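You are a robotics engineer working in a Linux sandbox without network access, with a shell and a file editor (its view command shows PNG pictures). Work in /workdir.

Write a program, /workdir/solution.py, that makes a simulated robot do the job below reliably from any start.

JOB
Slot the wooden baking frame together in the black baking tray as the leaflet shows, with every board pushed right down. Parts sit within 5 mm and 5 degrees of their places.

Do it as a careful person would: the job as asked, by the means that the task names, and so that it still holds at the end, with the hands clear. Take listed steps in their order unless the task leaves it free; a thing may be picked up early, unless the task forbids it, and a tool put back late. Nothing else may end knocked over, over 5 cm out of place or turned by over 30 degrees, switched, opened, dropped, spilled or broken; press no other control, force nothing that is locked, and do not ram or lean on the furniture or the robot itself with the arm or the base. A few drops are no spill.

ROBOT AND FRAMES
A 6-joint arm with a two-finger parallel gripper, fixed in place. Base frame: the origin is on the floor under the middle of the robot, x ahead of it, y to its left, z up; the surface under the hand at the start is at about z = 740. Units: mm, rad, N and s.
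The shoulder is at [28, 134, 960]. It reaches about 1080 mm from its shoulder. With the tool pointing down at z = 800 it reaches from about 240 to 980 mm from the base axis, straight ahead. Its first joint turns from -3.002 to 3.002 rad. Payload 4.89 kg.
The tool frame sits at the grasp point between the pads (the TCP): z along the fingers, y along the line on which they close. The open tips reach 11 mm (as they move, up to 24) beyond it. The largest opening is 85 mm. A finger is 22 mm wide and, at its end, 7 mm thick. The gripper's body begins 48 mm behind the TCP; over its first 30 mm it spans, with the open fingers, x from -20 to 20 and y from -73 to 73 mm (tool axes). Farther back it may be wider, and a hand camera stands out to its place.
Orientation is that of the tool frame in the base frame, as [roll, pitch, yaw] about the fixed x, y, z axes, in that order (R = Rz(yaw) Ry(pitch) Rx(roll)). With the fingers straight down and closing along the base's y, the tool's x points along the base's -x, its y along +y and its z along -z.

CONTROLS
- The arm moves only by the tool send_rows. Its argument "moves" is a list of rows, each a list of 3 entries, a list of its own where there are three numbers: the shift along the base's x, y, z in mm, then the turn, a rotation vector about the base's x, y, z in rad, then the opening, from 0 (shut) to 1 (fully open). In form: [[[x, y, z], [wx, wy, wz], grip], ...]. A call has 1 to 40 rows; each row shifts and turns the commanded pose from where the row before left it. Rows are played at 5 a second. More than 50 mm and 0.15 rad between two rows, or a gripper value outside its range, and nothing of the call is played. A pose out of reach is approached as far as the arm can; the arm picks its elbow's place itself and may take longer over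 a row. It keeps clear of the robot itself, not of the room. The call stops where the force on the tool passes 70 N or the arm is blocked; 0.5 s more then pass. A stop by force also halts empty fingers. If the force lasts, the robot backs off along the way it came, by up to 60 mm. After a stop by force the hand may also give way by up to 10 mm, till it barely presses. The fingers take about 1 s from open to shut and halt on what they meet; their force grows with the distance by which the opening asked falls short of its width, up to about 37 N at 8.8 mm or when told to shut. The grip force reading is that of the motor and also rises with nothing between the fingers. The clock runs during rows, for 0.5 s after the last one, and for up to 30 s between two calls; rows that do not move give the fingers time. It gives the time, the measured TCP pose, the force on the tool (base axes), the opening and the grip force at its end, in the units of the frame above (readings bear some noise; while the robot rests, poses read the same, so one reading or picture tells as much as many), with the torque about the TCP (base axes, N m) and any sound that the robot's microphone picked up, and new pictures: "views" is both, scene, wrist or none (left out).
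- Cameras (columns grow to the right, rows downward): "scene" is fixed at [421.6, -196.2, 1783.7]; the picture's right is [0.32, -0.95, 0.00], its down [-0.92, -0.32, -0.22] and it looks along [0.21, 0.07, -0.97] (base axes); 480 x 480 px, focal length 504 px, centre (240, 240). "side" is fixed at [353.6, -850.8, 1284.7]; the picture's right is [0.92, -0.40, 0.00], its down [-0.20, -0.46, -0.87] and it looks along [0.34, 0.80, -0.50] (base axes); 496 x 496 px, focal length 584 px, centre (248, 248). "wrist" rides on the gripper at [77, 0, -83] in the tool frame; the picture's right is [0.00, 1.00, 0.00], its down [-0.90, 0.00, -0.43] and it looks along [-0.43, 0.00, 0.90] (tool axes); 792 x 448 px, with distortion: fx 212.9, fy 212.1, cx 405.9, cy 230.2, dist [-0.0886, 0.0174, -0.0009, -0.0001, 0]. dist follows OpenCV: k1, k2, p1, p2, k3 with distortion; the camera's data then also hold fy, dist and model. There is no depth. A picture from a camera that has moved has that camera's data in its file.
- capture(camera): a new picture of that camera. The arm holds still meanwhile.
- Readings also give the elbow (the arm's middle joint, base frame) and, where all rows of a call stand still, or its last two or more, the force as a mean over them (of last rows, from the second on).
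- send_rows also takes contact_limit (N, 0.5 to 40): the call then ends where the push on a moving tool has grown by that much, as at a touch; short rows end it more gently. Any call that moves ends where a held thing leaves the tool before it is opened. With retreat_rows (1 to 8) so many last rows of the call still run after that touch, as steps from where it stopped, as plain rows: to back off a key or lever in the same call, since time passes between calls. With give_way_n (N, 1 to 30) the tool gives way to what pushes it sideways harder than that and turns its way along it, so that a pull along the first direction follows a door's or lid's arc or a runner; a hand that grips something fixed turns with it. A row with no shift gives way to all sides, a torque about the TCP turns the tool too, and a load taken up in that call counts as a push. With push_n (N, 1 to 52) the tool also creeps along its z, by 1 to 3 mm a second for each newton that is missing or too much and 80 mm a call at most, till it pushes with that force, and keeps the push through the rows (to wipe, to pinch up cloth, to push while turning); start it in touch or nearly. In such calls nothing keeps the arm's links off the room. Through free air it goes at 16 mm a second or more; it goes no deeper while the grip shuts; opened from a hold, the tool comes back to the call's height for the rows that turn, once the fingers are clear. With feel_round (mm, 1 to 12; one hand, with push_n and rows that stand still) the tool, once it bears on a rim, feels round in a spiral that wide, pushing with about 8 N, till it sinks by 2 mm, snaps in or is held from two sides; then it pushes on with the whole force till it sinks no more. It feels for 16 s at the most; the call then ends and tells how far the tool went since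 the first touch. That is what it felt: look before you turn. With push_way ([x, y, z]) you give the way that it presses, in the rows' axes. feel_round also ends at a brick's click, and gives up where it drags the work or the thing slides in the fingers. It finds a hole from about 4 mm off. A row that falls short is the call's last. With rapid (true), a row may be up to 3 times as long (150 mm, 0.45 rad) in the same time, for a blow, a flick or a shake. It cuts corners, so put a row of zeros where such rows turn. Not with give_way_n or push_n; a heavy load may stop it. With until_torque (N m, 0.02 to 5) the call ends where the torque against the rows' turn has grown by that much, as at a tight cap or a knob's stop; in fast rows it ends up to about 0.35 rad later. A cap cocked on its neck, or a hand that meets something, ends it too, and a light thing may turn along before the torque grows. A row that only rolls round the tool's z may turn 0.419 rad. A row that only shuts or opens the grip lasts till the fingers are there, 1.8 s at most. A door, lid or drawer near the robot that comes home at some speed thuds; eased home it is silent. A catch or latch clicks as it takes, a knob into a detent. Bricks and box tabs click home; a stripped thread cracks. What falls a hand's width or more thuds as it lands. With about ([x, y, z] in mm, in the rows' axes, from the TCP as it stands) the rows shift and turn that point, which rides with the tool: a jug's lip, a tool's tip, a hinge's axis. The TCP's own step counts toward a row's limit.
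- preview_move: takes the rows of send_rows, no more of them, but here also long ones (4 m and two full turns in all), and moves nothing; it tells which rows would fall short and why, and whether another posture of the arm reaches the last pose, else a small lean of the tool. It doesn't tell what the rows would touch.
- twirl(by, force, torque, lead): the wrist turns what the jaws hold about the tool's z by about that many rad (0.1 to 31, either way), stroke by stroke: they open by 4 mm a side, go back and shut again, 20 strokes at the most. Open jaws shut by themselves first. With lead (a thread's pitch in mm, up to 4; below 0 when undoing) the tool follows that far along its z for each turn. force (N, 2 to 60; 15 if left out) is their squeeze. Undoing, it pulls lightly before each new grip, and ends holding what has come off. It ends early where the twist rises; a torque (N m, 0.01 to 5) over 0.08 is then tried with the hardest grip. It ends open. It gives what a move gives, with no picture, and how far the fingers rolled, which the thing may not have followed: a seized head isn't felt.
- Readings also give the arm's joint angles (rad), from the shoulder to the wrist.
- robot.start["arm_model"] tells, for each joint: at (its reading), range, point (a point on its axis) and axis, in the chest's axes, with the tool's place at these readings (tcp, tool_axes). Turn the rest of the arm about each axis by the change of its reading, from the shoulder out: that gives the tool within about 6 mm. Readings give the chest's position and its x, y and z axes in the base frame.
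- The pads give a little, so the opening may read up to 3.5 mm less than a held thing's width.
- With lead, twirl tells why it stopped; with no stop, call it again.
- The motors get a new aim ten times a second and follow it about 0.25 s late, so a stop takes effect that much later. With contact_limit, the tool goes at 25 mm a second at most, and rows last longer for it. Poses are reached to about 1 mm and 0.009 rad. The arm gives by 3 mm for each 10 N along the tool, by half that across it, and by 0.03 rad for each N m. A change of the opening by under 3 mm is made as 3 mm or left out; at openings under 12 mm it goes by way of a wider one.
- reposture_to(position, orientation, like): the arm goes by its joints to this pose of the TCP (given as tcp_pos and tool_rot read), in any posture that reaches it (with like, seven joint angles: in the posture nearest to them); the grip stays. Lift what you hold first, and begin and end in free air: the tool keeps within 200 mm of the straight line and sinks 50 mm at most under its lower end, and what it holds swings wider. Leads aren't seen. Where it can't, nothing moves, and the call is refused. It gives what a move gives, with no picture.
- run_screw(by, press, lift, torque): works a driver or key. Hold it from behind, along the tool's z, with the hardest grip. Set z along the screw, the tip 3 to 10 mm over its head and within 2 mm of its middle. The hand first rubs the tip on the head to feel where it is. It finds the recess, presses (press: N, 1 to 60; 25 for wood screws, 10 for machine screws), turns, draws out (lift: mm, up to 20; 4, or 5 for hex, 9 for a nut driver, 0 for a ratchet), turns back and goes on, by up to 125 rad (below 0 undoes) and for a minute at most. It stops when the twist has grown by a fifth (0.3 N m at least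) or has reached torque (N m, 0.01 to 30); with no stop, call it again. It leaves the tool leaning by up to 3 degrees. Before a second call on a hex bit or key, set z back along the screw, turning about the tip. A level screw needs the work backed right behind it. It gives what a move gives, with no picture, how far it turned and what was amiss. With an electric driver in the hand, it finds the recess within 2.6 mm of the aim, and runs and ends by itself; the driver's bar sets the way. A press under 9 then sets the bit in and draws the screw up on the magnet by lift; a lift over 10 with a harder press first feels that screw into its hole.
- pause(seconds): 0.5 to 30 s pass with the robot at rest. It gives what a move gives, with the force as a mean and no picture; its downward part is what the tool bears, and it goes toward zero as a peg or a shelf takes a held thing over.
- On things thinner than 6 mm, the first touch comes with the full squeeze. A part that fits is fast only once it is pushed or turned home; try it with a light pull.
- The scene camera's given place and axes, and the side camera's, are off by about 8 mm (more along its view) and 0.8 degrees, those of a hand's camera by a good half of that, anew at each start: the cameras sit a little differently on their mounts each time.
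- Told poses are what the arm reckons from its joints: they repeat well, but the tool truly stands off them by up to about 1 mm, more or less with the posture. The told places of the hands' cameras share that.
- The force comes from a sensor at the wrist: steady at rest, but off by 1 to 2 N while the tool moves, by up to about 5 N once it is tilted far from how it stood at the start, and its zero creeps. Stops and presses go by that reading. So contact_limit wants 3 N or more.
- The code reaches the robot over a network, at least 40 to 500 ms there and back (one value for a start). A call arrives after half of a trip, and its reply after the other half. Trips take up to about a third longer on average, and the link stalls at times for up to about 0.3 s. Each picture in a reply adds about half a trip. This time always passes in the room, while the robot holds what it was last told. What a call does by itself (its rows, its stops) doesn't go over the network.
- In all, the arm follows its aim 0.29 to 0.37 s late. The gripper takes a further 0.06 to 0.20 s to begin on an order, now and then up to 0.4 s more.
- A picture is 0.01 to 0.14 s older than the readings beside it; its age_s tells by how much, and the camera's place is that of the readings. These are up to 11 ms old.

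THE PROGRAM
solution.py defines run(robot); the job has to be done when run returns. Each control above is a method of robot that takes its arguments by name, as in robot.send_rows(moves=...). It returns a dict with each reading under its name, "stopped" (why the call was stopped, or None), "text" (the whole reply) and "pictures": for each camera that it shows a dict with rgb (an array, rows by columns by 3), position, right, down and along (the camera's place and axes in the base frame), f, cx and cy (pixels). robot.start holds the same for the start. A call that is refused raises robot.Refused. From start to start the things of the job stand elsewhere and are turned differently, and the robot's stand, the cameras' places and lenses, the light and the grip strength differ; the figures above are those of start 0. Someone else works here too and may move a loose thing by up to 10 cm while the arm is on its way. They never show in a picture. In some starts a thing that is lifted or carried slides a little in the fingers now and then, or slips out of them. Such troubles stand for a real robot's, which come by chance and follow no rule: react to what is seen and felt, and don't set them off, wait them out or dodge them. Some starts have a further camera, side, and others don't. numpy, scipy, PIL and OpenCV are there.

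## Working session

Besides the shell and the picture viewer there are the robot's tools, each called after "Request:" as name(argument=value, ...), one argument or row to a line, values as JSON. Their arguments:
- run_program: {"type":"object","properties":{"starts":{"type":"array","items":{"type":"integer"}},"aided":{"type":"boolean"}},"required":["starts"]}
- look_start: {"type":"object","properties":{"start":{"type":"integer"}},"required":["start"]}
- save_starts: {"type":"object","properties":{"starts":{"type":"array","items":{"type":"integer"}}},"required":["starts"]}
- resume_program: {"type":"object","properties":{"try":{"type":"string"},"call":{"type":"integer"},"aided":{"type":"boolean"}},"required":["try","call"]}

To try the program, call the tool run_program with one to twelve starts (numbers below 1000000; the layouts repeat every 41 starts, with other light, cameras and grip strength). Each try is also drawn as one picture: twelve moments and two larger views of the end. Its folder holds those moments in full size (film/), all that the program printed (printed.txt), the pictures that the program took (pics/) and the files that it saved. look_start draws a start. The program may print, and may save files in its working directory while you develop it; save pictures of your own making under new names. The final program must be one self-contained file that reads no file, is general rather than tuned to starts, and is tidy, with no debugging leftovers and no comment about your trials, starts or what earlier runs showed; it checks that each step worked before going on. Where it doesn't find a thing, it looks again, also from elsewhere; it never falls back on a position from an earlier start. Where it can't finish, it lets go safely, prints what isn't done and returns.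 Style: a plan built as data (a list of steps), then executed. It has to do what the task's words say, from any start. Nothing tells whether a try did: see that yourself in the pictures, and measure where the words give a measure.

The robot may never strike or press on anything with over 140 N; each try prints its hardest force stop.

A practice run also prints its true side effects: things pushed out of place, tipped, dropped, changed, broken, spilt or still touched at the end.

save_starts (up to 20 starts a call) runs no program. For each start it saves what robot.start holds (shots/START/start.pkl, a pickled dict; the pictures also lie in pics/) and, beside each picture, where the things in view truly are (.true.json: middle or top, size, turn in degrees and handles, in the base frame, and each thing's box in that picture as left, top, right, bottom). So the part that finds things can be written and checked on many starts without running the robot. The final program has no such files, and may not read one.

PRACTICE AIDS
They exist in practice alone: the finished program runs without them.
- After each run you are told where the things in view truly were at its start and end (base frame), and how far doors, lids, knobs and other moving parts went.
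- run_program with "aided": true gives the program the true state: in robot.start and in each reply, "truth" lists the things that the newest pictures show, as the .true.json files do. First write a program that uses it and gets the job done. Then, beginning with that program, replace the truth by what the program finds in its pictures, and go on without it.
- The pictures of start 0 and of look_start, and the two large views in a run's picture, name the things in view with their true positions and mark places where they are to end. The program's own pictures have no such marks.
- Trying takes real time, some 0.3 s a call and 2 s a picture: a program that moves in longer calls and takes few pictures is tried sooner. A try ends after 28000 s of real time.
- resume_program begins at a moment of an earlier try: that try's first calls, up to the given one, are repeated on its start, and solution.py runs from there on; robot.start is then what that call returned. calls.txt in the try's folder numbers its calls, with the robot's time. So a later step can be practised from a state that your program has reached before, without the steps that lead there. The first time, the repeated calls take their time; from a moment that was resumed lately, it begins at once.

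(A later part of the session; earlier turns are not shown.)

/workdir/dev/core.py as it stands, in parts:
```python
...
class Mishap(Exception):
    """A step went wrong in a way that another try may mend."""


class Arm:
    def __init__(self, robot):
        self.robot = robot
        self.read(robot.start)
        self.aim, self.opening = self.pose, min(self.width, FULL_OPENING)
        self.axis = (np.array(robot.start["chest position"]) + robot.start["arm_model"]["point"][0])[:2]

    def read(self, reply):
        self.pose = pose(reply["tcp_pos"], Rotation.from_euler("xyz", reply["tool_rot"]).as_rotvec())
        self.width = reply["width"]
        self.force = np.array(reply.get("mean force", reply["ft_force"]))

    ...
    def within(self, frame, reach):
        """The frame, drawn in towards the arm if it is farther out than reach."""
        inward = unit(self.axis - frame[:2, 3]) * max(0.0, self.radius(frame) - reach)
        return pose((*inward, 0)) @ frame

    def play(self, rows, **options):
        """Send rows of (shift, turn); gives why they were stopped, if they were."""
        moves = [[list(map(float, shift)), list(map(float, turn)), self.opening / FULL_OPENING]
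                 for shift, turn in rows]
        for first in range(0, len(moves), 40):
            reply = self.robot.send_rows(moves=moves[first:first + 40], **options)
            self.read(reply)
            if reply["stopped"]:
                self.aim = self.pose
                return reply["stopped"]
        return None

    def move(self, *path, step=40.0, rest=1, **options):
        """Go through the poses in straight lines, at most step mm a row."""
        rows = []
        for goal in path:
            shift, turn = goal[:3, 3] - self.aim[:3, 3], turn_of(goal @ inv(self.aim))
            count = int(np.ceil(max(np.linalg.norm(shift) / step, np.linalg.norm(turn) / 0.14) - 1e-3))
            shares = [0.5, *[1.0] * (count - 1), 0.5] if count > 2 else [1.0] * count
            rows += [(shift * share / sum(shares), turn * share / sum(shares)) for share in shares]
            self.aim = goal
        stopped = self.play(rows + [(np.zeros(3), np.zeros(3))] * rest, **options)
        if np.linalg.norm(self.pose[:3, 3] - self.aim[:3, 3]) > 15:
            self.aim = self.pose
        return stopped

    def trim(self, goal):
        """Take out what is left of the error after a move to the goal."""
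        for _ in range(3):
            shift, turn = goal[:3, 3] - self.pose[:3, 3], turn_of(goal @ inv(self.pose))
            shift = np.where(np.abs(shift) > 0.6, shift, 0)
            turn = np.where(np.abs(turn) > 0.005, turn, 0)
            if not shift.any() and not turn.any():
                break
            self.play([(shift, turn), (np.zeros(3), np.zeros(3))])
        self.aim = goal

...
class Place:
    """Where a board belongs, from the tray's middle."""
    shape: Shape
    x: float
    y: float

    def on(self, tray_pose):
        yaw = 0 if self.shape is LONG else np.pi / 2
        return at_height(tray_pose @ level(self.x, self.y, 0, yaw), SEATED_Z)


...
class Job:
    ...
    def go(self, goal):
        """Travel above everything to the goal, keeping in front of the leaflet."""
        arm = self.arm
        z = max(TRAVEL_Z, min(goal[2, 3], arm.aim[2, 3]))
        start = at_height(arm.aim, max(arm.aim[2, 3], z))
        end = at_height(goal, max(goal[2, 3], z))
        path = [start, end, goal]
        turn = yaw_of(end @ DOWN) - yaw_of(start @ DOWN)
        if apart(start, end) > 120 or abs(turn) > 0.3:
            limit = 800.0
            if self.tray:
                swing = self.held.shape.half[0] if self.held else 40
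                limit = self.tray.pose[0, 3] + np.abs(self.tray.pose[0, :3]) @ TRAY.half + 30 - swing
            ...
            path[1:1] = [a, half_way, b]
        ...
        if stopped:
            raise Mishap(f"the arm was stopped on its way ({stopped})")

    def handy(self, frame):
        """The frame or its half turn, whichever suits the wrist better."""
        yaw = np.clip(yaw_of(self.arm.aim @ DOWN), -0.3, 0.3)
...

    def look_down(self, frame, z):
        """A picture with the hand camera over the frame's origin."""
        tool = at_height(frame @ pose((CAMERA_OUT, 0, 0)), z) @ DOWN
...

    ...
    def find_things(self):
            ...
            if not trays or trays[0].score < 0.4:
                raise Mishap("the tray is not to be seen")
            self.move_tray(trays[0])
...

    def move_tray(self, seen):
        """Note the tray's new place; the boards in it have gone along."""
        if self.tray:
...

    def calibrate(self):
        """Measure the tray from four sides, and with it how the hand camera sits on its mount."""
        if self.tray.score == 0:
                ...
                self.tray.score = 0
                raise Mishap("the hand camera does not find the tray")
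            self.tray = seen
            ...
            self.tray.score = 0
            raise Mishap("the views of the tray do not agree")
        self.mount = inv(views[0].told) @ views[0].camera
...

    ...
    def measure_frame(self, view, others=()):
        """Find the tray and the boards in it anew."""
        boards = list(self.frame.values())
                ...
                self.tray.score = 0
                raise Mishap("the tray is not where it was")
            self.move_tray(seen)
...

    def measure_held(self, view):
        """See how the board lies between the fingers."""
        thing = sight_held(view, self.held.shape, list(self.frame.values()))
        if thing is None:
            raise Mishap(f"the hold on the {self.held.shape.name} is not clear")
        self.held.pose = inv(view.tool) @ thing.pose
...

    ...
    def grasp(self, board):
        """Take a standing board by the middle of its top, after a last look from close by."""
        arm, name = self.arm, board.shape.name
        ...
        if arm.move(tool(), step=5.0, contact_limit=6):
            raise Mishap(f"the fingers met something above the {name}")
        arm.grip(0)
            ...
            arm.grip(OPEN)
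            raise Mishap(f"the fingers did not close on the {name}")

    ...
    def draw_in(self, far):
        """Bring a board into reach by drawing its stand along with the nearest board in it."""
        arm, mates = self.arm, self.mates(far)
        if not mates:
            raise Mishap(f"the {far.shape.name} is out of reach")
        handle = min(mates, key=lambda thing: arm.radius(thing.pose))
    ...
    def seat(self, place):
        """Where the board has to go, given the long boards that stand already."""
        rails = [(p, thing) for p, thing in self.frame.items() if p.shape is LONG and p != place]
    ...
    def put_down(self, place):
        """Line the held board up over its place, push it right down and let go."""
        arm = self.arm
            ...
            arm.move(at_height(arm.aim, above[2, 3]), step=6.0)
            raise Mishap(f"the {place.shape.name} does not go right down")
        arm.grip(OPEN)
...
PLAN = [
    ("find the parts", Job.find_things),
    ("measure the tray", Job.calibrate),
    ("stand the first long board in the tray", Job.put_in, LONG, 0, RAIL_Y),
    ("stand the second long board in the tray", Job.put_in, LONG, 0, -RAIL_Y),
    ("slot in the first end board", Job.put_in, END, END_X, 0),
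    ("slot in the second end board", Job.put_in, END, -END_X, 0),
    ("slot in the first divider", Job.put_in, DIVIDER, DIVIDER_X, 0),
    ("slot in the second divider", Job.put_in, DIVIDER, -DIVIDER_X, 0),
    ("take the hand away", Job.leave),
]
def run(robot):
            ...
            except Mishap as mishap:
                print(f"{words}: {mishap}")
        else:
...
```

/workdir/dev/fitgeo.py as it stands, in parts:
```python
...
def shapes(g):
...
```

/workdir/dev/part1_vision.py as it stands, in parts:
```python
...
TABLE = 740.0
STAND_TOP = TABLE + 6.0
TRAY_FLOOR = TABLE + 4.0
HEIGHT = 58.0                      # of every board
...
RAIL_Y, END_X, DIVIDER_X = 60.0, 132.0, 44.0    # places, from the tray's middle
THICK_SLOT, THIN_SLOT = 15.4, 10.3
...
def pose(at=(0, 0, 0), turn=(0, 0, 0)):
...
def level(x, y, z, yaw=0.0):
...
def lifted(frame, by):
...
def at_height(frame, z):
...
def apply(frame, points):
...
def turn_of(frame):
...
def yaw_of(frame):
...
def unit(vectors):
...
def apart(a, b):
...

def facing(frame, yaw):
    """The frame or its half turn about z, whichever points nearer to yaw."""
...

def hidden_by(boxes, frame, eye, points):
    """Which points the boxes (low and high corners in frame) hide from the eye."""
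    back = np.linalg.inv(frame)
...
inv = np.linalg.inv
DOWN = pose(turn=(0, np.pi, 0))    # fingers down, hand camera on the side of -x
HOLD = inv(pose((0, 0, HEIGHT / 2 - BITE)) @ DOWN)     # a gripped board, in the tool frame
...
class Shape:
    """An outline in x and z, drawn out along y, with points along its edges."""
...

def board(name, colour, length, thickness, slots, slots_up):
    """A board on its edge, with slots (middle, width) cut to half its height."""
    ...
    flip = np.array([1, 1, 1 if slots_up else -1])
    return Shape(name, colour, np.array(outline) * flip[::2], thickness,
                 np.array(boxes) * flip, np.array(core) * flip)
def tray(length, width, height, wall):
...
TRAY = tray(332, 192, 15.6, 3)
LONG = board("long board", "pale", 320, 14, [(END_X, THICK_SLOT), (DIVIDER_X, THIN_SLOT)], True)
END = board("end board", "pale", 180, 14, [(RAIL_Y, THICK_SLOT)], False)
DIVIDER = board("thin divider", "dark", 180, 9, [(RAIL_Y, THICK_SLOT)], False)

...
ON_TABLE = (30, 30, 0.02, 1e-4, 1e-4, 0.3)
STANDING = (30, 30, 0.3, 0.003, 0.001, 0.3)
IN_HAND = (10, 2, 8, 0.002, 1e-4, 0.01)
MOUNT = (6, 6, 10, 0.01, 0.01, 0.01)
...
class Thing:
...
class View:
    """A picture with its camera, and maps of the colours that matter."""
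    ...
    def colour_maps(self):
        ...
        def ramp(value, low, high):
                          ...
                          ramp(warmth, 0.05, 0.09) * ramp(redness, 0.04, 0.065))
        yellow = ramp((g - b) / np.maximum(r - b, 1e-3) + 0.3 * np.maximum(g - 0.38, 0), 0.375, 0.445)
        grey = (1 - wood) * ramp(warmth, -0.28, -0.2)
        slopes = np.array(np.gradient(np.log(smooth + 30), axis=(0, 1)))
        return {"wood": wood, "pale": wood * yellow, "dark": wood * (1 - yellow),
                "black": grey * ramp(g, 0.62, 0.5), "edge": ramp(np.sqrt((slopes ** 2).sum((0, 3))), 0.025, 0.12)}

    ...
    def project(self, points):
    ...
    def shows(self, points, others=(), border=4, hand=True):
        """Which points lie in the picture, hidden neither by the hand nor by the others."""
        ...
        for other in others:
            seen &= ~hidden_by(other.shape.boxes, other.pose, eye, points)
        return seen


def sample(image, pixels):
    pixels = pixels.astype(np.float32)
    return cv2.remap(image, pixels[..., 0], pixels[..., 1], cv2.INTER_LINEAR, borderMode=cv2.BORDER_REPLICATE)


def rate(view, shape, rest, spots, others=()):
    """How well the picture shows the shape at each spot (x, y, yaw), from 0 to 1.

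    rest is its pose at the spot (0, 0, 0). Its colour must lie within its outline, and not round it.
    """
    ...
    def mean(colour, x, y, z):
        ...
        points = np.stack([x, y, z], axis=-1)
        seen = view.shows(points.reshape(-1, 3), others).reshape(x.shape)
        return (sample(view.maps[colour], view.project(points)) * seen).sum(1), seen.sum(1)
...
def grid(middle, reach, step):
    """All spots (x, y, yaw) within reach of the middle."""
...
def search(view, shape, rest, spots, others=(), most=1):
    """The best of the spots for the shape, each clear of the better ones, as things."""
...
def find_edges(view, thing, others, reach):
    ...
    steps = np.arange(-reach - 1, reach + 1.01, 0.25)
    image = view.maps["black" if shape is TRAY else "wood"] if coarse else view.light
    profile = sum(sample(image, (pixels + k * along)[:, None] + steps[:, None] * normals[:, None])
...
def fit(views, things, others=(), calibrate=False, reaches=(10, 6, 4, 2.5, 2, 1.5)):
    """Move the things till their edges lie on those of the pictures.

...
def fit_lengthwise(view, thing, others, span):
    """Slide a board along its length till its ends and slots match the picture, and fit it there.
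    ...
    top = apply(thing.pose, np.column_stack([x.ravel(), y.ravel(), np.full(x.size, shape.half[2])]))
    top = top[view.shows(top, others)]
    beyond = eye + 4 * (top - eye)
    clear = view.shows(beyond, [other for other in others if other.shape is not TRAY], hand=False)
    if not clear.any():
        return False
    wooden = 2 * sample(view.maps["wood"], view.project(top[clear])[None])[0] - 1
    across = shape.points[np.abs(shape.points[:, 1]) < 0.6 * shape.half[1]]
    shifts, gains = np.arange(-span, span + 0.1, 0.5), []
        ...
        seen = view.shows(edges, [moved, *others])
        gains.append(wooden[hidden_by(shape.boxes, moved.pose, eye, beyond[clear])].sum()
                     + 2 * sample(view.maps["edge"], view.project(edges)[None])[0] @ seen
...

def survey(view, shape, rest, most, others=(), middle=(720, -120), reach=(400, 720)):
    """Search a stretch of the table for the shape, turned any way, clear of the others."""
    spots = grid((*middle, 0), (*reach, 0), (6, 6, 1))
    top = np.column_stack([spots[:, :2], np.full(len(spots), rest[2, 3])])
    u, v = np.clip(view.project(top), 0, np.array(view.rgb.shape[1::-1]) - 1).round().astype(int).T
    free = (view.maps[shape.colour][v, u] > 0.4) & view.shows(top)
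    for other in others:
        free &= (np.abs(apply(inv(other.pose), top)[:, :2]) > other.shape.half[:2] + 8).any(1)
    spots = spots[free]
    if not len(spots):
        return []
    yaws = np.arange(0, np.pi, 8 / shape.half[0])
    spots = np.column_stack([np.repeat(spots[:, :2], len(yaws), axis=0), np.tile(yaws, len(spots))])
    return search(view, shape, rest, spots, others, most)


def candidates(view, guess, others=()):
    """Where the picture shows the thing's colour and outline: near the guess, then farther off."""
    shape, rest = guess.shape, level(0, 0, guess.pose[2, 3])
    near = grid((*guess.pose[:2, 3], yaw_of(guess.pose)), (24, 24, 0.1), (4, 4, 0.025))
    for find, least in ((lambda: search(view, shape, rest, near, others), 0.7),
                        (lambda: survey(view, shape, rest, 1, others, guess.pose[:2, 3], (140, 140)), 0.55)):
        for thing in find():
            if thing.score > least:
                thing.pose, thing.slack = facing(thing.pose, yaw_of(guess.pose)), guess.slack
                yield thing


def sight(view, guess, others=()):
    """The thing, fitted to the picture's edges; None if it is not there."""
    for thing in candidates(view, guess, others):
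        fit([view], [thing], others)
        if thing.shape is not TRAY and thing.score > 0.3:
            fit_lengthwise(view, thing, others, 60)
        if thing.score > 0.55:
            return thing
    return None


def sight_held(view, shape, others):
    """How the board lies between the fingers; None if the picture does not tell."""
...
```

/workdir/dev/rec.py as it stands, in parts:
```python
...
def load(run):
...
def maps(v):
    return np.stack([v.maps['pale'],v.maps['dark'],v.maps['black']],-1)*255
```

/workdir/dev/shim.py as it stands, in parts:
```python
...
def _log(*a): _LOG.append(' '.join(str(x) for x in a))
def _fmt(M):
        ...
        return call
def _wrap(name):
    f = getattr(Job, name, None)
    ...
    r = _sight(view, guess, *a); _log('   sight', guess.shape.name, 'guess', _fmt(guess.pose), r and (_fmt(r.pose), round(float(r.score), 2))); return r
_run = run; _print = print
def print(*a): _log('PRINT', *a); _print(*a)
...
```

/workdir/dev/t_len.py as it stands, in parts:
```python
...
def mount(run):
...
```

```bash
cd /workdir && cp dev/part1_vision.py dev/part1_v015.bak && cp dev/part2_job.py dev/part2_v015.bak && python3 - <<'E'
p='dev/part1_vision.py'; s=open(p).read()
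def rep(a,b,n=1):
    global s
    assert s.count(a)>=1,a
    s=s.replace(a,b)
rep("STAND_TOP = TABLE + 6.0\n","STAND_TOP, PEG_TOP = TABLE + 6.0, TABLE + 22.0\n")
rep('''def facing(frame, yaw):''','''def upright(frame):
    """The frame with its tilt taken out."""
    return level(*frame[:3, 3], yaw_of(frame))


def facing(frame, yaw):''')
rep('''def hidden_by(boxes, frame, eye, points):
    """Which points the boxes (low and high corners in frame) hide from the eye."""''','''def hidden_by(boxes, frame, eye, points):
    """Which points the boxes (low and high corners in the frame) hide from the eye."""''')
rep('''def board(name, colour, length''','''def board(name, length''')
rep('''    return Shape(name, colour, np.array(outline) * flip[::2]''','''    return Shape(name, "wood", np.array(outline) * flip[::2]''')
rep('"long board", "pale", 320','"long board", 320'); rep('"end board", "pale", 180','"end board", 180'); rep('"thin divider", "dark", 180','"thin divider", 180')
rep('''STANDING = (30, 30, 0.3, 0.003, 0.001, 0.3)
''','''SEATED = (30, 30, 0.3, 0.003, 0.001, 0.3)
STANDING = (30, 30, 2, 0.003, 0.001, 0.3)
FALLEN = (30, 30, 30, 0.4, 0.2, 0.3)
''')
rep('''        yellow = ramp((g - b) / np.maximum(r - b, 1e-3) + 0.3 * np.maximum(g - 0.38, 0), 0.375, 0.445)
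        grey = (1 - wood) * ramp(warmth, -0.28, -0.2)
''','''        grey, dim = (1 - wood) * ramp(warmth, -0.28, -0.2), ramp(g, 0.62, 0.5)
''')
rep('''        return {"wood": wood, "pale": wood * yellow, "dark": wood * (1 - yellow),
                "black": grey * ramp(g, 0.62, 0.5), "edge": ramp(np.sqrt((slopes ** 2).sum((0, 3))), 0.025, 0.12)}''','''        return {"wood": wood, "black": grey * dim, "bare": grey * (1 - dim),
                "edge": ramp(np.sqrt((slopes ** 2).sum((0, 3))), 0.025, 0.12)}''')
rep('''            seen &= ~hidden_by(other.shape.boxes, other.pose, eye, points)
        return seen
''','''            seen &= ~hidden_by(other.shape.boxes, other.pose, eye, points)
        return seen

    def beyond(self, points):
        """Points far out on the same lines of sight."""
        return points + 3 * (points - self.camera[:3, 3])

    def tells(self, points, colour, others):
        """Which points are in view, with nothing else of that colour in front of them or behind."""
        alike = [other for other in others if other.shape.colour == colour]
        rest = [other for other in others if other.shape.colour != colour]
        return self.shows(points, rest) & self.shows(self.beyond(points), alike, hand=False)
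''')
rep('''        seen = view.shows(points.reshape(-1, 3), others).reshape(x.shape)''','''        seen = view.tells(points.reshape(-1, 3), colour, others).reshape(x.shape)''')
rep('''    image = view.maps["black" if shape is TRAY else "wood"] if coarse else view.light''','''    image = view.maps[shape.colour] if coarse else view.light''')
rep('''    top = top[view.shows(top, others)]
    beyond = eye + 4 * (top - eye)
    clear = view.shows(beyond, [other for other in others if other.shape is not TRAY], hand=False)
    if not clear.any():
        return False
    wooden = 2 * sample(view.maps["wood"], view.project(top[clear])[None])[0] - 1
''','''    top = top[view.tells(top, "wood", others)]
    if not len(top):
        return False
    wooden = 2 * sample(view.maps["wood"], view.project(top)[None])[0] - 1
''')
rep("eye, beyond[clear])]","eye, view.beyond(top))]")
a=s.index('def survey')
s=s[:a]+'''def survey(view, shape, rest, most, others=(), middle=(720, -120), reach=(400, 720)):
    """Search a stretch of the table for the shape, turned any way; not in the tray, if it is among the others."""
    spots = grid((*middle, 0), (*reach, 0), (6, 6, 1))
    centres = spots + [0, 0, rest[2, 3]]
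    u, v = np.clip(view.project(centres), 0, np.array(view.rgb.shape[1::-1]) - 1).round().astype(int).T
    free = (view.maps[shape.colour][v, u] > 0.4) & view.tells(centres, shape.colour, others)
    for other in others:
        if other.shape is TRAY:
            free &= (np.abs(apply(inv(other.pose), centres)[:, :2]) > TRAY.half[:2] + 8).any(1)
    if not free.any():
        return []
    yaws = np.arange(0, np.pi if rest[2, 2] > 0.99 else 2 * np.pi, 8 / shape.half[0])
    spots = np.column_stack([np.repeat(spots[free, :2], len(yaws), axis=0), np.tile(yaws, free.sum())])
    return search(view, shape, rest, spots, others, most)


def resting(shape, base, roll=0.0):
    """The shape's pose when it is rolled about its length and its lowest edge is at the height base."""
    turn = pose(turn=(roll, 0, 0))
    return lifted(turn, base + np.abs(turn[2, :3]) @ shape.half)


def trays_near(view, guess, others=()):
    """Where the picture shows a black patch of the tray's size: near the guess, then farther off."""
    rest = level(0, 0, guess[2, 3])
    near = grid((*guess[:2, 3], yaw_of(guess)), (24, 24, 0.1), (4, 4, 0.025))
    for find, least in ((lambda: search(view, TRAY, rest, near, others), 0.7),
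                        (lambda: survey(view, TRAY, rest, 1, others, guess[:2, 3], (140, 140)), 0.55)):
        for thing in find():
            if thing.score > least:
                yield Thing(TRAY, facing(thing.pose, yaw_of(guess)), ON_TABLE, thing.score)


def sight_standing(view, shapes, middle, others):
    """The boards that stand round the middle, each as the one of the shapes that fits it best."""
    rough = [thing for thing in survey(view, shapes[0], resting(shapes[0], STAND_TOP), 5, others, middle, (200, 200))
             if thing.score > 0.3]
    found = []
    for thing in rough:
        rest = [*others, *(other for other in rough if other is not thing)]
        tries = [Thing(shape, thing.pose) for shape in shapes]
        for board in tries:
            fit([view], [board], rest, reaches=(8, 4, 2.5))
            fit_lengthwise(view, board, rest, 20)
        found.append(max(tries, key=lambda board: board.score))
    return [board for board in found if board.score > 0.6]


def maybe_fallen(view, shape, middle, others):
    """The ways in which a board could lie, lean or stand near the middle, the likeliest first."""
    found = [thing for roll in np.radians([0, 30, 60, 90]) for base in (TABLE, PEG_TOP)
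             for thing in survey(view, shape, resting(shape, base, roll), 1, others, middle, (160, 160))]
    return sorted((thing for thing in found if thing.score > 0.3), key=lambda thing: -thing.score)


def sight_fallen(views, guesses, others):
    """Fit the guesses, and the same with the other edge on top, to several views; gives the best."""
    tries = [Thing(guess.shape, guess.pose @ pose(turn=(roll, 0, 0)), FALLEN)
             for guess in guesses for roll in (0, np.pi)]
    for thing in tries:
        fit(views, [thing], others, reaches=(16, 12, 8, 6, 4, 2.5, 2))
    best = max(tries, key=lambda thing: thing.score)
    fit(views, [best], others, reaches=(4, 2.5, 2, 1.5))
    return best if best.score > 0.5 else None


def sight_held(view, shape, others):
    """How the board lies between the fingers; None if the picture does not tell."""
    thing = Thing(shape, view.tool @ HOLD, IN_HAND)
    fit([view], [thing], others, reaches=(10, 6, 4, 2.5))
    return thing if fit_lengthwise(view, thing, others, 12) and thing.score > 0.45 else None
'''
open(p,'w').write(s)
E
cat > dev/part2_job.py <<'E'


# --------------------------------------------------------------------- arm

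FULL_OPENING, OPEN = 85.0, 38.0
HOVER = 41.0                       # from a grip back to where the open tips clear the board
SEATED_Z = TRAY_FLOOR + HEIGHT / 2
TRAVEL_Z = 895.0                   # a carried board clears the standing ones
GRASP_REACH, LOOK_REACH = 905.0, 890.0    # from the first joint's axis, fingers down
CAMERA_OUT, WRIST_BACK = 77.0, 242.0
TIPS, FINGER_HALF = 23.0, 11.0     # how far nearly shut tips reach beyond the TCP; half their width
TIPPING_LEAN = np.radians(30)
PARK = level(300, 250, 1030) @ DOWN
HAND = np.array([(i * x, j * y, z) for i in (-1, 0, 1) for j in (-1, 0, 1)
                 for x, y, z in ((11, 23, 20), (11, 23, 5), (16, 40, -15), (20, 55, -35), (40, 50, -80))]
                + [(x, y, -65) for x in (55, 77, 100) for y in (-25, 25)], float)


class Mishap(Exception):
    """A step went wrong in a way that another try may mend."""


class Arm:
    def __init__(self, robot):
        self.robot = robot
        self.read(robot.start)
        self.aim, self.opening = self.pose, min(self.width, FULL_OPENING)
        self.axis = (np.array(robot.start["chest position"]) + robot.start["arm_model"]["point"][0])[:2]

    def read(self, reply):
        self.pose = pose(reply["tcp_pos"], Rotation.from_euler("xyz", reply["tool_rot"]).as_rotvec())
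        self.width = reply["width"]

    def radius(self, frame):
        return np.linalg.norm(frame[:2, 3] - self.axis)

    def within(self, frame, reach):
        """The frame, drawn in towards the arm if it is farther out than reach."""
        inward = unit(self.axis - frame[:2, 3]) * max(0.0, self.radius(frame) - reach)
        return pose((*inward, 0)) @ frame

    def play(self, rows, **options):
        """Send rows of (shift, turn); gives why they were stopped, if they were."""
        moves = [[list(map(float, shift)), list(map(float, turn)), self.opening / FULL_OPENING]
                 for shift, turn in rows]
        for first in range(0, len(moves), 40):
            reply = self.robot.send_rows(moves=moves[first:first + 40], **options)
            self.read(reply)
            if reply["stopped"]:
                self.aim = self.pose
                return reply["stopped"]
        return None

    def move(self, *path, step=40.0, rest=1, **options):
        """Go through the poses in straight lines, at most step mm a row."""
        rows = []
        for goal in path:
            shift, turn = goal[:3, 3] - self.aim[:3, 3], turn_of(goal @ inv(self.aim))
            count = int(np.ceil(max(np.linalg.norm(shift) / step, np.linalg.norm(turn) / 0.14) - 1e-3))
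            shares = [0.5, *[1.0] * (count - 1), 0.5] if count > 2 else [1.0] * count
            rows += [(shift * share / sum(shares), turn * share / sum(shares)) for share in shares]
            self.aim = goal
        stopped = self.play(rows + [(np.zeros(3), np.zeros(3))] * rest, **options)
        if np.linalg.norm(self.pose[:3, 3] - self.aim[:3, 3]) > 15:
            self.aim = self.pose
        return stopped

    def trim(self, goal):
        """Take out what is left of the error after a move to the goal."""
        for _ in range(3):
            shift, turn = goal[:3, 3] - self.pose[:3, 3], turn_of(goal @ inv(self.pose))
            if np.linalg.norm(shift) > 10:
                raise Mishap("the arm does not get to its place")
            shift = np.where(np.abs(shift) > 0.6, shift, 0)
            turn = np.where(np.abs(turn) > 0.005, turn, 0)
            if not shift.any() and not turn.any():
                break
            self.play([(shift, turn), (np.zeros(3), np.zeros(3))])
        self.aim = goal

    def grip(self, opening):
        self.opening = opening
        self.move(rest=4)

    def view(self, mount):
        picture = self.robot.capture(camera="wrist")["pictures"]["wrist"]
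        return View(picture, mount, self.pose, self.width)


def backed(tool, by):
    return tool @ pose((0, 0, -by))


def tooth(shape):
    """The width of the wood between a board's end and its outer slot."""
    return shape.half[0] - (END_X if shape is LONG else RAIL_Y) - THICK_SLOT / 2


def tooth_pinch(shape, end, lean):
    """The tool's pose, in a board's frame, that takes the tooth at one end from the board's +y side.

    One finger goes into the outer slot. The hand leans towards the board's top edge, where its camera is.
    """
    up = 1 if shape is LONG else -1
    sin, cos = np.sin(lean), np.cos(lean)
    depth = min(2 * shape.half[1] - 1.5, 12.5 if shape is LONG else 9) - FINGER_HALF * abs(sin)
    from_root = (FINGER_HALF + 3 + depth * max(0.0, -up * sin)) / cos
    tips = np.eye(4)
    tips[:3, :3] = np.column_stack([(0, -sin, cos), (-1, 0, 0), (0, -cos, -sin)])
    tips[:3, 3] = end * (shape.half[0] - tooth(shape) / 2), shape.half[1] - depth, up * from_root
    return backed(tips, TIPS)


def clearance(tool, things):
    """How far the hand stays from the things."""
    points = apply(tool, HAND)
    return min(((np.abs(apply(inv(thing.pose), points)) - thing.shape.half).max(1).min() for thing in things),
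               default=np.inf)


# --------------------------------------------------------------------- job

@dataclass(frozen=True)
class Place:
    """Where a board belongs, from the tray's middle."""
    shape: Shape
    x: float
    y: float

    def on(self, tray_pose):
        yaw = 0 if self.shape is LONG else np.pi / 2
        return at_height(tray_pose @ level(self.x, self.y, 0, yaw), SEATED_Z)


TRAY_REST = resting(TRAY, TABLE)
LOOKALIKES = {LONG: (LONG,), END: (END, DIVIDER), DIVIDER: (END, DIVIDER)}
CALIBRATION_VIEWS = [(0, 50, 900, -1.7), (-60, -50, 980, -0.6), (-10, 0, 860, 0.5), (-30, -50, 900, 1.7)]


class Job:
    def __init__(self, robot):
        self.robot, self.arm = robot, Arm(robot)
        self.mount = np.eye(4)
        self.scene_error = np.zeros(3)
        self.tray = None
        self.table = None          # low and high corner of the stretch that is sure to be table
        self.loose = []            # boards still to be put in, as last seen; the freshest first
        self.frame = {}            # place -> board in the tray
        self.held = None           # board in the hand, with its pose in the tool frame
        self.held_width = 0.0
        self.drawn = np.zeros(3)   # how far the stand has been drawn from its place
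        self.jams = 0              # of the board in the hand
        self.bad_pinches = []

    # ---- getting about

    def in_front(self, frame, margin):
        """The frame, drawn back so far that what lies within the margin keeps off the leaflet."""
        limit = 800.0
        if self.tray:
            limit = max(520.0, self.tray.pose[0, 3] + np.abs(self.tray.pose[0, :3]) @ TRAY.half + 30 - margin)
        return pose((min(0, limit - frame[0, 3]), 0, 0)) @ frame

    def go(self, goal):
        """Travel above everything to the goal."""
        arm = self.arm
        z = max(TRAVEL_Z, min(goal[2, 3], arm.aim[2, 3]))
        start = at_height(arm.aim, max(arm.aim[2, 3], z))
        end = at_height(goal, max(goal[2, 3], z))
        path = [start, end, goal]
        turn = yaw_of(end @ DOWN) - yaw_of(start @ DOWN)
        if apart(start, end) > 120 or abs(turn) > 0.3:
            swing = self.held.shape.half[0] + np.linalg.norm(self.held.pose[:2, 3]) if self.held else 40
            a, b = self.in_front(start, swing), self.in_front(end, swing)
            half_way = level(*(a[:3, 3] + b[:3, 3]) / 2, yaw_of(start @ DOWN) + turn / 2) @ DOWN
            path[1:1] = [a, half_way, b]
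        stopped = arm.move(*path, step=32.0 if self.held else 45.0)
        if self.held:
            self.check_hold()
        if stopped:
            raise Mishap(f"the arm was stopped on its way ({stopped})")

    def handy(self, frame):
        """The frame or its half turn, whichever suits the wrist better."""
        yaw = np.clip(yaw_of(self.arm.aim @ DOWN), -0.3, 0.3)
        return facing(frame, yaw)

    def look_down(self, frame, z):
        """A picture with the hand camera over the frame's origin."""
        tool = self.in_front(at_height(upright(frame) @ pose((CAMERA_OUT, 0, 0)), z), 0) @ DOWN
        self.go(self.arm.within(tool, LOOK_REACH - 0.3 * max(0, z - 900)))
        return self.arm.view(self.mount)

    # ---- finding things

    def find_things(self):
        """Clear the fixed camera's view, and find the tray and what look like loose boards in it."""
        self.go(PARK)
        view = View(self.robot.capture(camera="scene")["pictures"]["scene"])
        view.camera = pose(self.scene_error) @ view.camera
        if self.tray is None or self.tray.score == 0:
            trays = survey(view, TRAY, TRAY_REST, 1)
            if not trays or trays[0].score < 0.4:
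                raise Mishap("the tray is not to be seen")
            self.move_tray(trays[0])
        self.loose = []
        for roll, slack in ((0, STANDING), (np.pi / 2, FALLEN)):
            for shape in (LONG, END):
                known = [self.tray, *self.frame.values(), *self.loose]
                left = 2 * len(LOOKALIKES[shape]) - sum(thing.shape in LOOKALIKES[shape] for thing in known)
                found = survey(view, shape, resting(shape, STAND_TOP, roll), left, known) if left > 0 else []
                self.loose += [Thing(shape, thing.pose, slack) for thing in found
                               if thing.score > (0.35 if roll else 0.7)]

    def move_tray(self, seen):
        """Note the tray's new place; the boards in it have gone along."""
        if self.tray:
            seen.pose = facing(seen.pose, yaw_of(self.tray.pose))
            for thing in self.frame.values():
                thing.pose = seen.pose @ inv(self.tray.pose) @ thing.pose
        self.tray, seen.slack = seen, ON_TABLE

    def calibrate(self):
        """Measure the tray from four sides, and with it how the hand camera sits on its mount."""
        if self.tray.score == 0:
            self.find_things()
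        rough, views, spots = self.tray, [], []
        for dx, dy, z, yaw in CALIBRATION_VIEWS:
            x, y = self.tray.pose[:2, 3]
            views.append(self.look_down(level(x + dx, y + dy, 0, yaw), z))
            guesses = [at_height(self.tray.pose, TRAY_REST[2, 3] + rise) for rise in (0, 10, -10, 20, -20)]
            seen = next((thing for guess in guesses for thing in trays_near(views[-1], guess)), None)
            if seen is None:
                self.tray.score = 0
                raise Mishap("the hand camera does not find the tray")
            self.tray = seen
            spots.append(seen.pose[:2, 3])
        self.tray.pose = level(*np.mean(spots, axis=0), 0, yaw_of(self.tray.pose)) @ TRAY_REST
        fit(views, [self.tray], calibrate=True, reaches=(16, 12, 8, 6, 4, 2.5, 2, 1.5))
        if self.tray.score < 0.7:
            self.tray.score = 0
            raise Mishap("the views of the tray do not agree")
        self.mount = inv(views[0].told) @ views[0].camera
        error = self.tray.pose[:3, 3] - rough.pose[:3, 3]
        if np.linalg.norm(error) < 50:
            self.scene_error += error
            for thing in self.loose:
                thing.pose = pose(error) @ thing.pose
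        outlines = np.vstack([apply(thing.pose, thing.shape.points) for thing in (self.tray, *self.loose)])
        self.table = outlines[:, :2].min(0), outlines[:, :2].max(0)

    def find(self, shape):
        """Look for a loose board where such boards were last seen, and then all over the table."""
        kinds = LOOKALIKES[shape]
        for afresh in (False, True):
            if afresh:
                self.find_things()
            for hint in [thing for thing in self.loose if thing.shape in kinds]:
                if hint not in self.loose:
                    continue
                group = [thing for thing in self.loose if thing.shape in kinds and apart(thing.pose, hint.pose) < 210]
                middle = np.mean([thing.pose[:2, 3] for thing in group], axis=0)
                view = self.look_down(self.handy(level(*middle, 0, yaw_of(hint.pose))), 960)
                seen = sight_standing(view, kinds, middle, [self.tray, *self.frame.values()])
                self.loose = seen + [thing for thing in self.loose if thing not in group]
                standing = [thing for thing in seen if thing.shape is shape]
                if hint.slack == FALLEN or not standing:
                    fallen = self.find_fallen(view, shape, hint.pose[:2, 3])
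                    if fallen:
                        self.loose.insert(0, fallen)
                        return fallen
                if standing:
                    return max(standing, key=lambda thing: self.arm.radius(thing.pose))
        raise Mishap(f"no {shape.name} is to be found")

    def find_fallen(self, view, shape, middle):
        """If the view shows more wood near the middle than is known, look at that from two more places."""
        others = [*self.frame.values(), *(thing for thing in self.loose if thing.score)]
        guesses = maybe_fallen(view, shape, middle, others)
        if not guesses:
            return None
        across = self.handy(upright(guesses[0].pose) @ level(0, 0, 0, np.pi / 2))
        views = [self.look_down(across @ pose((0, side, 0)), 900) for side in (-60, 60)]
        return sight_fallen([view, *views], guesses, others)

    def measure_frame(self, view, others=()):
        """Find the tray and the boards in it anew."""
        boards = list(self.frame.values())
        before = self.tray.pose
        fit([view], [self.tray], [*boards, *others], reaches=(6, 4, 2.5, 2))
        if self.tray.score < 0.6:
            self.tray.pose = before
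            for seen in trays_near(view, before, others):
                fit([view], [seen], others)
                if seen.score > 0.55:
                    self.move_tray(seen)
                    break
            else:
                self.tray.score = 0
                raise Mishap("the tray is not where it was")
        if boards:
            fit([view], boards, [self.tray, *others], reaches=(6, 4, 2.5, 2, 1.5))

    def measure_held(self, view):
        """See how the board lies between the fingers."""
        thing = sight_held(view, self.held.shape, list(self.frame.values()))
        if thing is None:
            self.jams += 2
            raise Mishap(f"the hold on the {self.held.shape.name} is not clear")
        self.held.pose = inv(view.tool) @ thing.pose
        return thing

    def free_patch(self, shape):
        """Where a board can lie on bare table with room for the hand on both sides of its nearer end.

        Gives the lying board's pose, and which end that is.
        """
        low, high = self.table
        view = self.look_down(level(low[0] + 150, high[1] - 50, 0), 1080)
        plain = cv2.erode(view.maps["bare"] * (1 - view.maps["edge"]), np.ones((5, 5)))
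        length = shape.half[0]
        bed = grid((0, 0, 0), (length + 20, 0, 50), (10, 1, 10))
        swing = grid((length - 10, 0, -50), (70, 0, 210), (20, 1, 20))
        best, least = None, np.inf
        for x, y, yaw in grid(((low[0] + high[0]) / 2, high[1] - 150, 0),
                              ((high[0] - low[0]) / 2, 300, np.pi), (20, 20, np.pi / 12)):
            flat = level(x, y, 0, yaw) @ resting(shape, TABLE, np.pi / 2)
            outward = unit(flat[:2, 3] - self.arm.axis)
            end = -np.sign(flat[:2, 0] @ outward)
            if abs(flat[:2, 0] @ outward) < 0.8 or self.arm.radius(flat) + length > 880:
                continue
            wrist = backed(level(x, y, TABLE + HEIGHT / 2, yaw) @ tooth_pinch(shape, end, TIPPING_LEAN), WRIST_BACK)
            points, room = apply(flat, bed), apply(flat, swing * [end, 1, 1])
            if (not -0.5 < wrist[:2, 2] @ unit(wrist[:2, 3] - self.arm.axis) < 0.1
                    or points[:, 0].min() < low[0] - 10 or not view.shows(points, hand=False).all()):
                continue
            blocked = 1 - sample(plain, view.project(points)[None]).mean()
            crowded = 1 - sample(view.maps["bare"], view.project(room)[None]).mean()
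            wooden = sample(view.maps["wood"], view.project(room)[None]).mean()
            cost = 10 * (blocked + wooden) + crowded + apart(flat, self.tray.pose) / 20000
            if cost < least:
                best, least = (flat, end), cost
        if least > 1:
            raise Mishap("there is no bare patch of table")
        return best

    # ---- taking boards and letting go

    def close_on(self, board, tool, width):
        """Go in along the fingers from above the tool pose, and shut them on wood of that width."""
        arm, name = self.arm, board.shape.name
        arm.move(backed(tool, HOVER))
        arm.trim(backed(tool, HOVER))
        arm.move(tool, step=5.0, contact_limit=6)
        if np.linalg.norm(arm.pose[:3, 3] - tool[:3, 3]) > 3:
            arm.move(backed(tool, HOVER), step=10.0)
            raise Mishap(f"the fingers met something above the {name}")
        opening = arm.opening
        arm.grip(0)
        if abs(arm.width - width) > 2.5:
            arm.grip(opening)
            arm.move(backed(tool, HOVER), step=10.0)
            raise Mishap(f"the fingers did not close on the {name}")
        self.held_width = arm.width

    def grasp(self, board):
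        """Take a standing board by the middle of its top, after a last look from close by."""
        board.pose = self.handy(board.pose)
        self.arm.opening = OPEN
        self.go(backed(board.pose @ inv(HOLD), HOVER))
        view = self.arm.view(self.mount)
        others = [thing for thing in (*self.frame.values(), *self.loose) if thing is not board and thing.score]
        seen = Thing(board.shape, board.pose, SEATED)
        fit([view], [seen], others)
        if not fit_lengthwise(view, seen, others, 20) or seen.score < 0.5:
            raise Mishap(f"the {board.shape.name} is not under the hand")
        board.pose = seen.pose
        self.close_on(board, board.pose @ inv(HOLD), 2 * board.shape.half[1])

    def lift(self, board, in_hand):
        self.loose.remove(board)
        self.held, self.jams = Thing(board.shape, in_hand), 0
        self.arm.move(lifted(self.arm.aim, 25), step=10.0, rest=0)
        self.check_hold()

    def check_hold(self):
        if abs(self.arm.width - self.held_width) > 4:
            name = self.held.shape.name
            self.let_go(FALLEN)
            raise Mishap(f"the {name} has slipped out of the fingers")

    def lower(self, z):
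        """Bring the held board down till it touches, with the TCP at about the height z."""
        arm = self.arm
        if not arm.move(at_height(arm.aim, min(z + 6, arm.aim[2, 3])), step=5.0, contact_limit=6):
            arm.move(at_height(arm.aim, z - 3), step=1.5, contact_limit=4)
        self.check_hold()

    def let_go(self, slack):
        """Open the fingers, draw them back and note where the board was left."""
        board = Thing(self.held.shape, self.arm.pose @ self.held.pose, slack)
        self.loose.insert(0, board)
        self.held = None
        self.arm.grip(self.held_width + 8 if self.held_width > 17 else OPEN)
        self.arm.move(backed(self.arm.aim, HOVER), step=10.0)
        return board

    def set_aside(self):
        """Stand the held board on a bare patch of the table."""
        shape, in_hand = self.held.shape, self.held.pose
        flat, _ = self.free_patch(shape)
        tool = self.handy(at_height(upright(flat), TABLE + HEIGHT / 2)) @ inv(in_hand)
        self.go(lifted(tool, 40))
        self.lower(tool[2, 3])
        self.let_go(STANDING)

    # ---- boards that have fallen over

    def lay_flat(self, board, flat):
        """Take a fallen board by an end tooth, in the way that leaves most room, and lay it down at flat."""
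        arm, shape = self.arm, board.shape
        if board.pose[2, 1] < 0:
            board.pose = board.pose @ level(0, 0, 0, np.pi)
        others = [thing for thing in (*self.frame.values(), *self.loose) if thing is not board]

        def merit(pinch):
            tool = board.pose @ pinch
            tried = sum(np.linalg.norm(tool[:3, 3] - bad) < 15 for bad in self.bad_pinches)
            return (min(clearance(tool, others), 12) - 20 * (1 + tool[2, 2]) - 6 * tried
                    - max(0.0, arm.radius(backed(tool, WRIST_BACK)) - GRASP_REACH + 15)
                    - 10 * max(0.0, abs(yaw_of(tool @ DOWN)) - 1.8))

        pinch = max((tooth_pinch(shape, end, lean) @ level(0, 0, 0, turn) for end in (-1, 1)
                     for lean in np.radians([0, -15, 15, -30, 30]) for turn in (0, np.pi)), key=merit)
        self.bad_pinches.append((board.pose @ pinch)[:3, 3])
        self.pinch(board, pinch)
        self.bad_pinches.clear()
        self.go(lifted(flat @ pinch, 40))
        self.lower((flat @ pinch)[2, 3] + 3)
        return self.let_go(FALLEN)

    def pinch(self, board, pinch):
        self.arm.opening = tooth(board.shape) + 8
        self.go(backed(board.pose @ pinch, HOVER))
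        self.close_on(board, board.pose @ pinch, tooth(board.shape))
        self.lift(board, inv(pinch))

    def stand_up(self, fallen):
        """Move a fallen board to a bare patch, take it with a leaning hand and tip it onto its edge."""
        arm, shape = self.arm, fallen.shape
        flat, end = self.free_patch(shape)
        board = self.lay_flat(fallen, flat)
        seen = Thing(shape, flat, (30, 0.02, 30, 1e-4, 0.3, 1e-4))
        view = self.look_down(self.handy(flat @ pose(turn=(-np.pi / 2, 0, 0)) @ level(0, 0, 0, np.pi / 2)), 900)
        fit([view], [seen], reaches=(16, 12, 8, 6, 4, 2.5, 2, 1.5))
        if seen.score < 0.6:
            raise Mishap(f"the {shape.name} does not lie where it was put")
        board.pose = seen.pose
        pinch = tooth_pinch(shape, end, TIPPING_LEAN)
        self.pinch(board, pinch)
        middle = at_height(upright(board.pose), TABLE + HEIGHT / 2)
        arm.move(*(lifted(middle, 12) @ pose(turn=(roll, 0, 0)) @ pinch for roll in np.radians([60, 30, 0])), step=8.0)
        self.check_hold()
        self.lower((middle @ pinch)[2, 3] + 2)
        self.let_go(STANDING)

    # ---- fetching boards from their stands

    def draw_in(self, far):
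        """Bring a board into reach by drawing its stand along with the nearest board in it."""
        arm = self.arm
        mates = [thing for thing in self.loose if thing.score and apart(thing.pose, far.pose) < 220
                 and abs(apply(inv(far.pose), thing.pose[:3, 3])[0]) < 40]
        handle = min(mates, key=lambda thing: arm.radius(thing.pose))
        normal = far.pose[:3, 1] * np.sign(far.pose[:2, 1] @ (arm.axis - far.pose[:2, 3]))
        ways = [way for way in range(200) if arm.radius(pose(way * normal) @ far.pose) < GRASP_REACH - 3]
        if not ways or arm.radius(handle.pose) > GRASP_REACH:
            raise Mishap(f"the {far.shape.name} is out of reach")
        self.grasp(handle)
        shift = self.slide((ways[0] + 2) * normal)
        arm.grip(OPEN)
        self.drawn += shift
        for thing in mates:
            thing.pose = pose(shift) @ thing.pose

    def slide(self, shift):
        start = self.arm.pose[:3, 3]
        self.arm.move(pose(shift * [1, 1, 0]) @ self.arm.aim, step=5.0, contact_limit=8)
        return (self.arm.pose[:3, 3] - start) * [1, 1, 0]

    def fetch(self, shape):
        self.arm.opening = OPEN
        board = self.find(shape)
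        if board.pose[2, 2] < 0.8:
            self.stand_up(board)
            self.arm.opening = OPEN
            board = self.find(shape)
            if board.pose[2, 2] < 0.8:
                raise Mishap(f"the {shape.name} does not stand")
        if self.arm.radius(board.pose) > GRASP_REACH:
            self.draw_in(board)
        self.grasp(board)
        if self.drawn.any() and len(self.frame) == 5:
            self.slide(-self.drawn)
            self.drawn = np.zeros(3)
        self.lift(board, HOLD)

    # ---- building the frame

    def seat(self, place):
        """Where the board has to go, given the long boards that stand already."""
        rails = [(p, thing) for p, thing in self.frame.items() if p.shape is LONG and p != place]
        if not rails:
            return place.on(self.tray.pose)
        yaw = yaw_of(self.tray.pose)
        if place.shape is LONG:
            other, rail = rails[0]
            middle = apply(facing(rail.pose, yaw), np.array([0, place.y - other.y, 0]))
            return level(*middle[:2], SEATED_Z, yaw_of(rail.pose))
        a, b = (apply(facing(rail.pose, yaw), np.array([place.x, 0, 0])) for _, rail in rails)
        return level(*(a + b)[:2] / 2, SEATED_Z, np.arctan2(*(b - a)[1::-1]))

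    def put_down(self, place):
        """Line the held board up over its place, push it right down and let go."""
        arm = self.arm
        seat = self.handy(self.seat(place))
        back = -35 if place.shape is LONG else 0
        self.go(at_height(seat @ pose((back, 0, 0)), TRAVEL_Z) @ DOWN)
        view = arm.view(self.mount)
        self.measure_frame(view, [self.measure_held(view)])
        nudge = (0, 2, -2)[self.jams % 3] * self.tray.pose[:3, 0]
        seat = pose(nudge) @ facing(self.seat(place), yaw_of(seat))
        clear = 20 if place.shape is LONG else HEIGHT + 8
        above = lifted(seat @ inv(self.held.pose), clear)
        arm.move(at_height(above, max(above[2, 3], TRAVEL_Z - 10)), above, step=20.0)
        self.check_hold()
        self.measure_held(arm.view(self.mount))
        tool = seat @ inv(self.held.pose)
        above = lifted(tool, clear)
        arm.move(above)
        arm.trim(above)
        if arm.move(lifted(tool, 5), step=4.0, contact_limit=6):
            arm.move(lifted(tool, 5), step=3.0, contact_limit=14)
        if arm.pose[2, 3] - tool[2, 3] < 12:
            arm.move(lifted(tool, -8), step=1.5, contact_limit=10)
        self.check_hold()
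        if arm.pose[2, 3] - tool[2, 3] > (4.5 if place.shape is LONG else 8):
            self.jams += 1
            arm.move(at_height(arm.aim, above[2, 3]), step=6.0)
            raise Mishap(f"the {place.shape.name} does not go right down")
        arm.grip(OPEN)
        self.frame[place] = Thing(place.shape, seat, SEATED)
        self.held = None

    def inspect(self):
        across = self.handy(self.tray.pose @ level(0, 0, 0, np.pi / 2))
        self.measure_frame(self.look_down(across @ pose((-25, 0, 0)), 900))

    def put_in(self, shape, x, y):
        place = Place(shape, x, y)
        if self.held and self.held_width > 17:
            self.lower(TABLE + TIPS + 5)
            self.let_go(FALLEN)
        if self.held and self.jams > 2:
            self.set_aside()
        if self.tray.score == 0:
            self.find_things()
        if place not in self.frame:
            if not self.held:
                self.fetch(shape)
            self.put_down(place)
        self.inspect()

    def leave(self):
        self.go(at_height(self.arm.aim, 950))


PLAN = [
    ("find the parts", Job.find_things),
    ("measure the tray", Job.calibrate),
    ("stand the first long board in the tray", Job.put_in, LONG, 0, RAIL_Y),
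    ("stand the second long board in the tray", Job.put_in, LONG, 0, -RAIL_Y),
    ("slot in the first end board", Job.put_in, END, END_X, 0),
    ("slot in the second end board", Job.put_in, END, -END_X, 0),
    ("slot in the first divider", Job.put_in, DIVIDER, DIVIDER_X, 0),
    ("slot in the second divider", Job.put_in, DIVIDER, -DIVIDER_X, 0),
    ("take the hand away", Job.leave),
]


def run(robot):
    job = Job(robot)
    for words, step, *arguments in PLAN:
        for _ in range(5):
            try:
                step(job, *arguments)
                break
            except Mishap as mishap:
                print(f"{words}: {mishap}")
        else:
            return
E
python3 - <<'E'
p='/workdir/dev/shim.py'; s=open(p).read()
a=s.index('def _wrap'); b=s.index('_run = run')
s=s[:a]+'''def _th(t): return t and '%s%s%.2f' % (t.shape.name[0], _fmt(t.pose), t.score)
def _wrap(name):
    f = getattr(Job, name, None)
    if f is None: return
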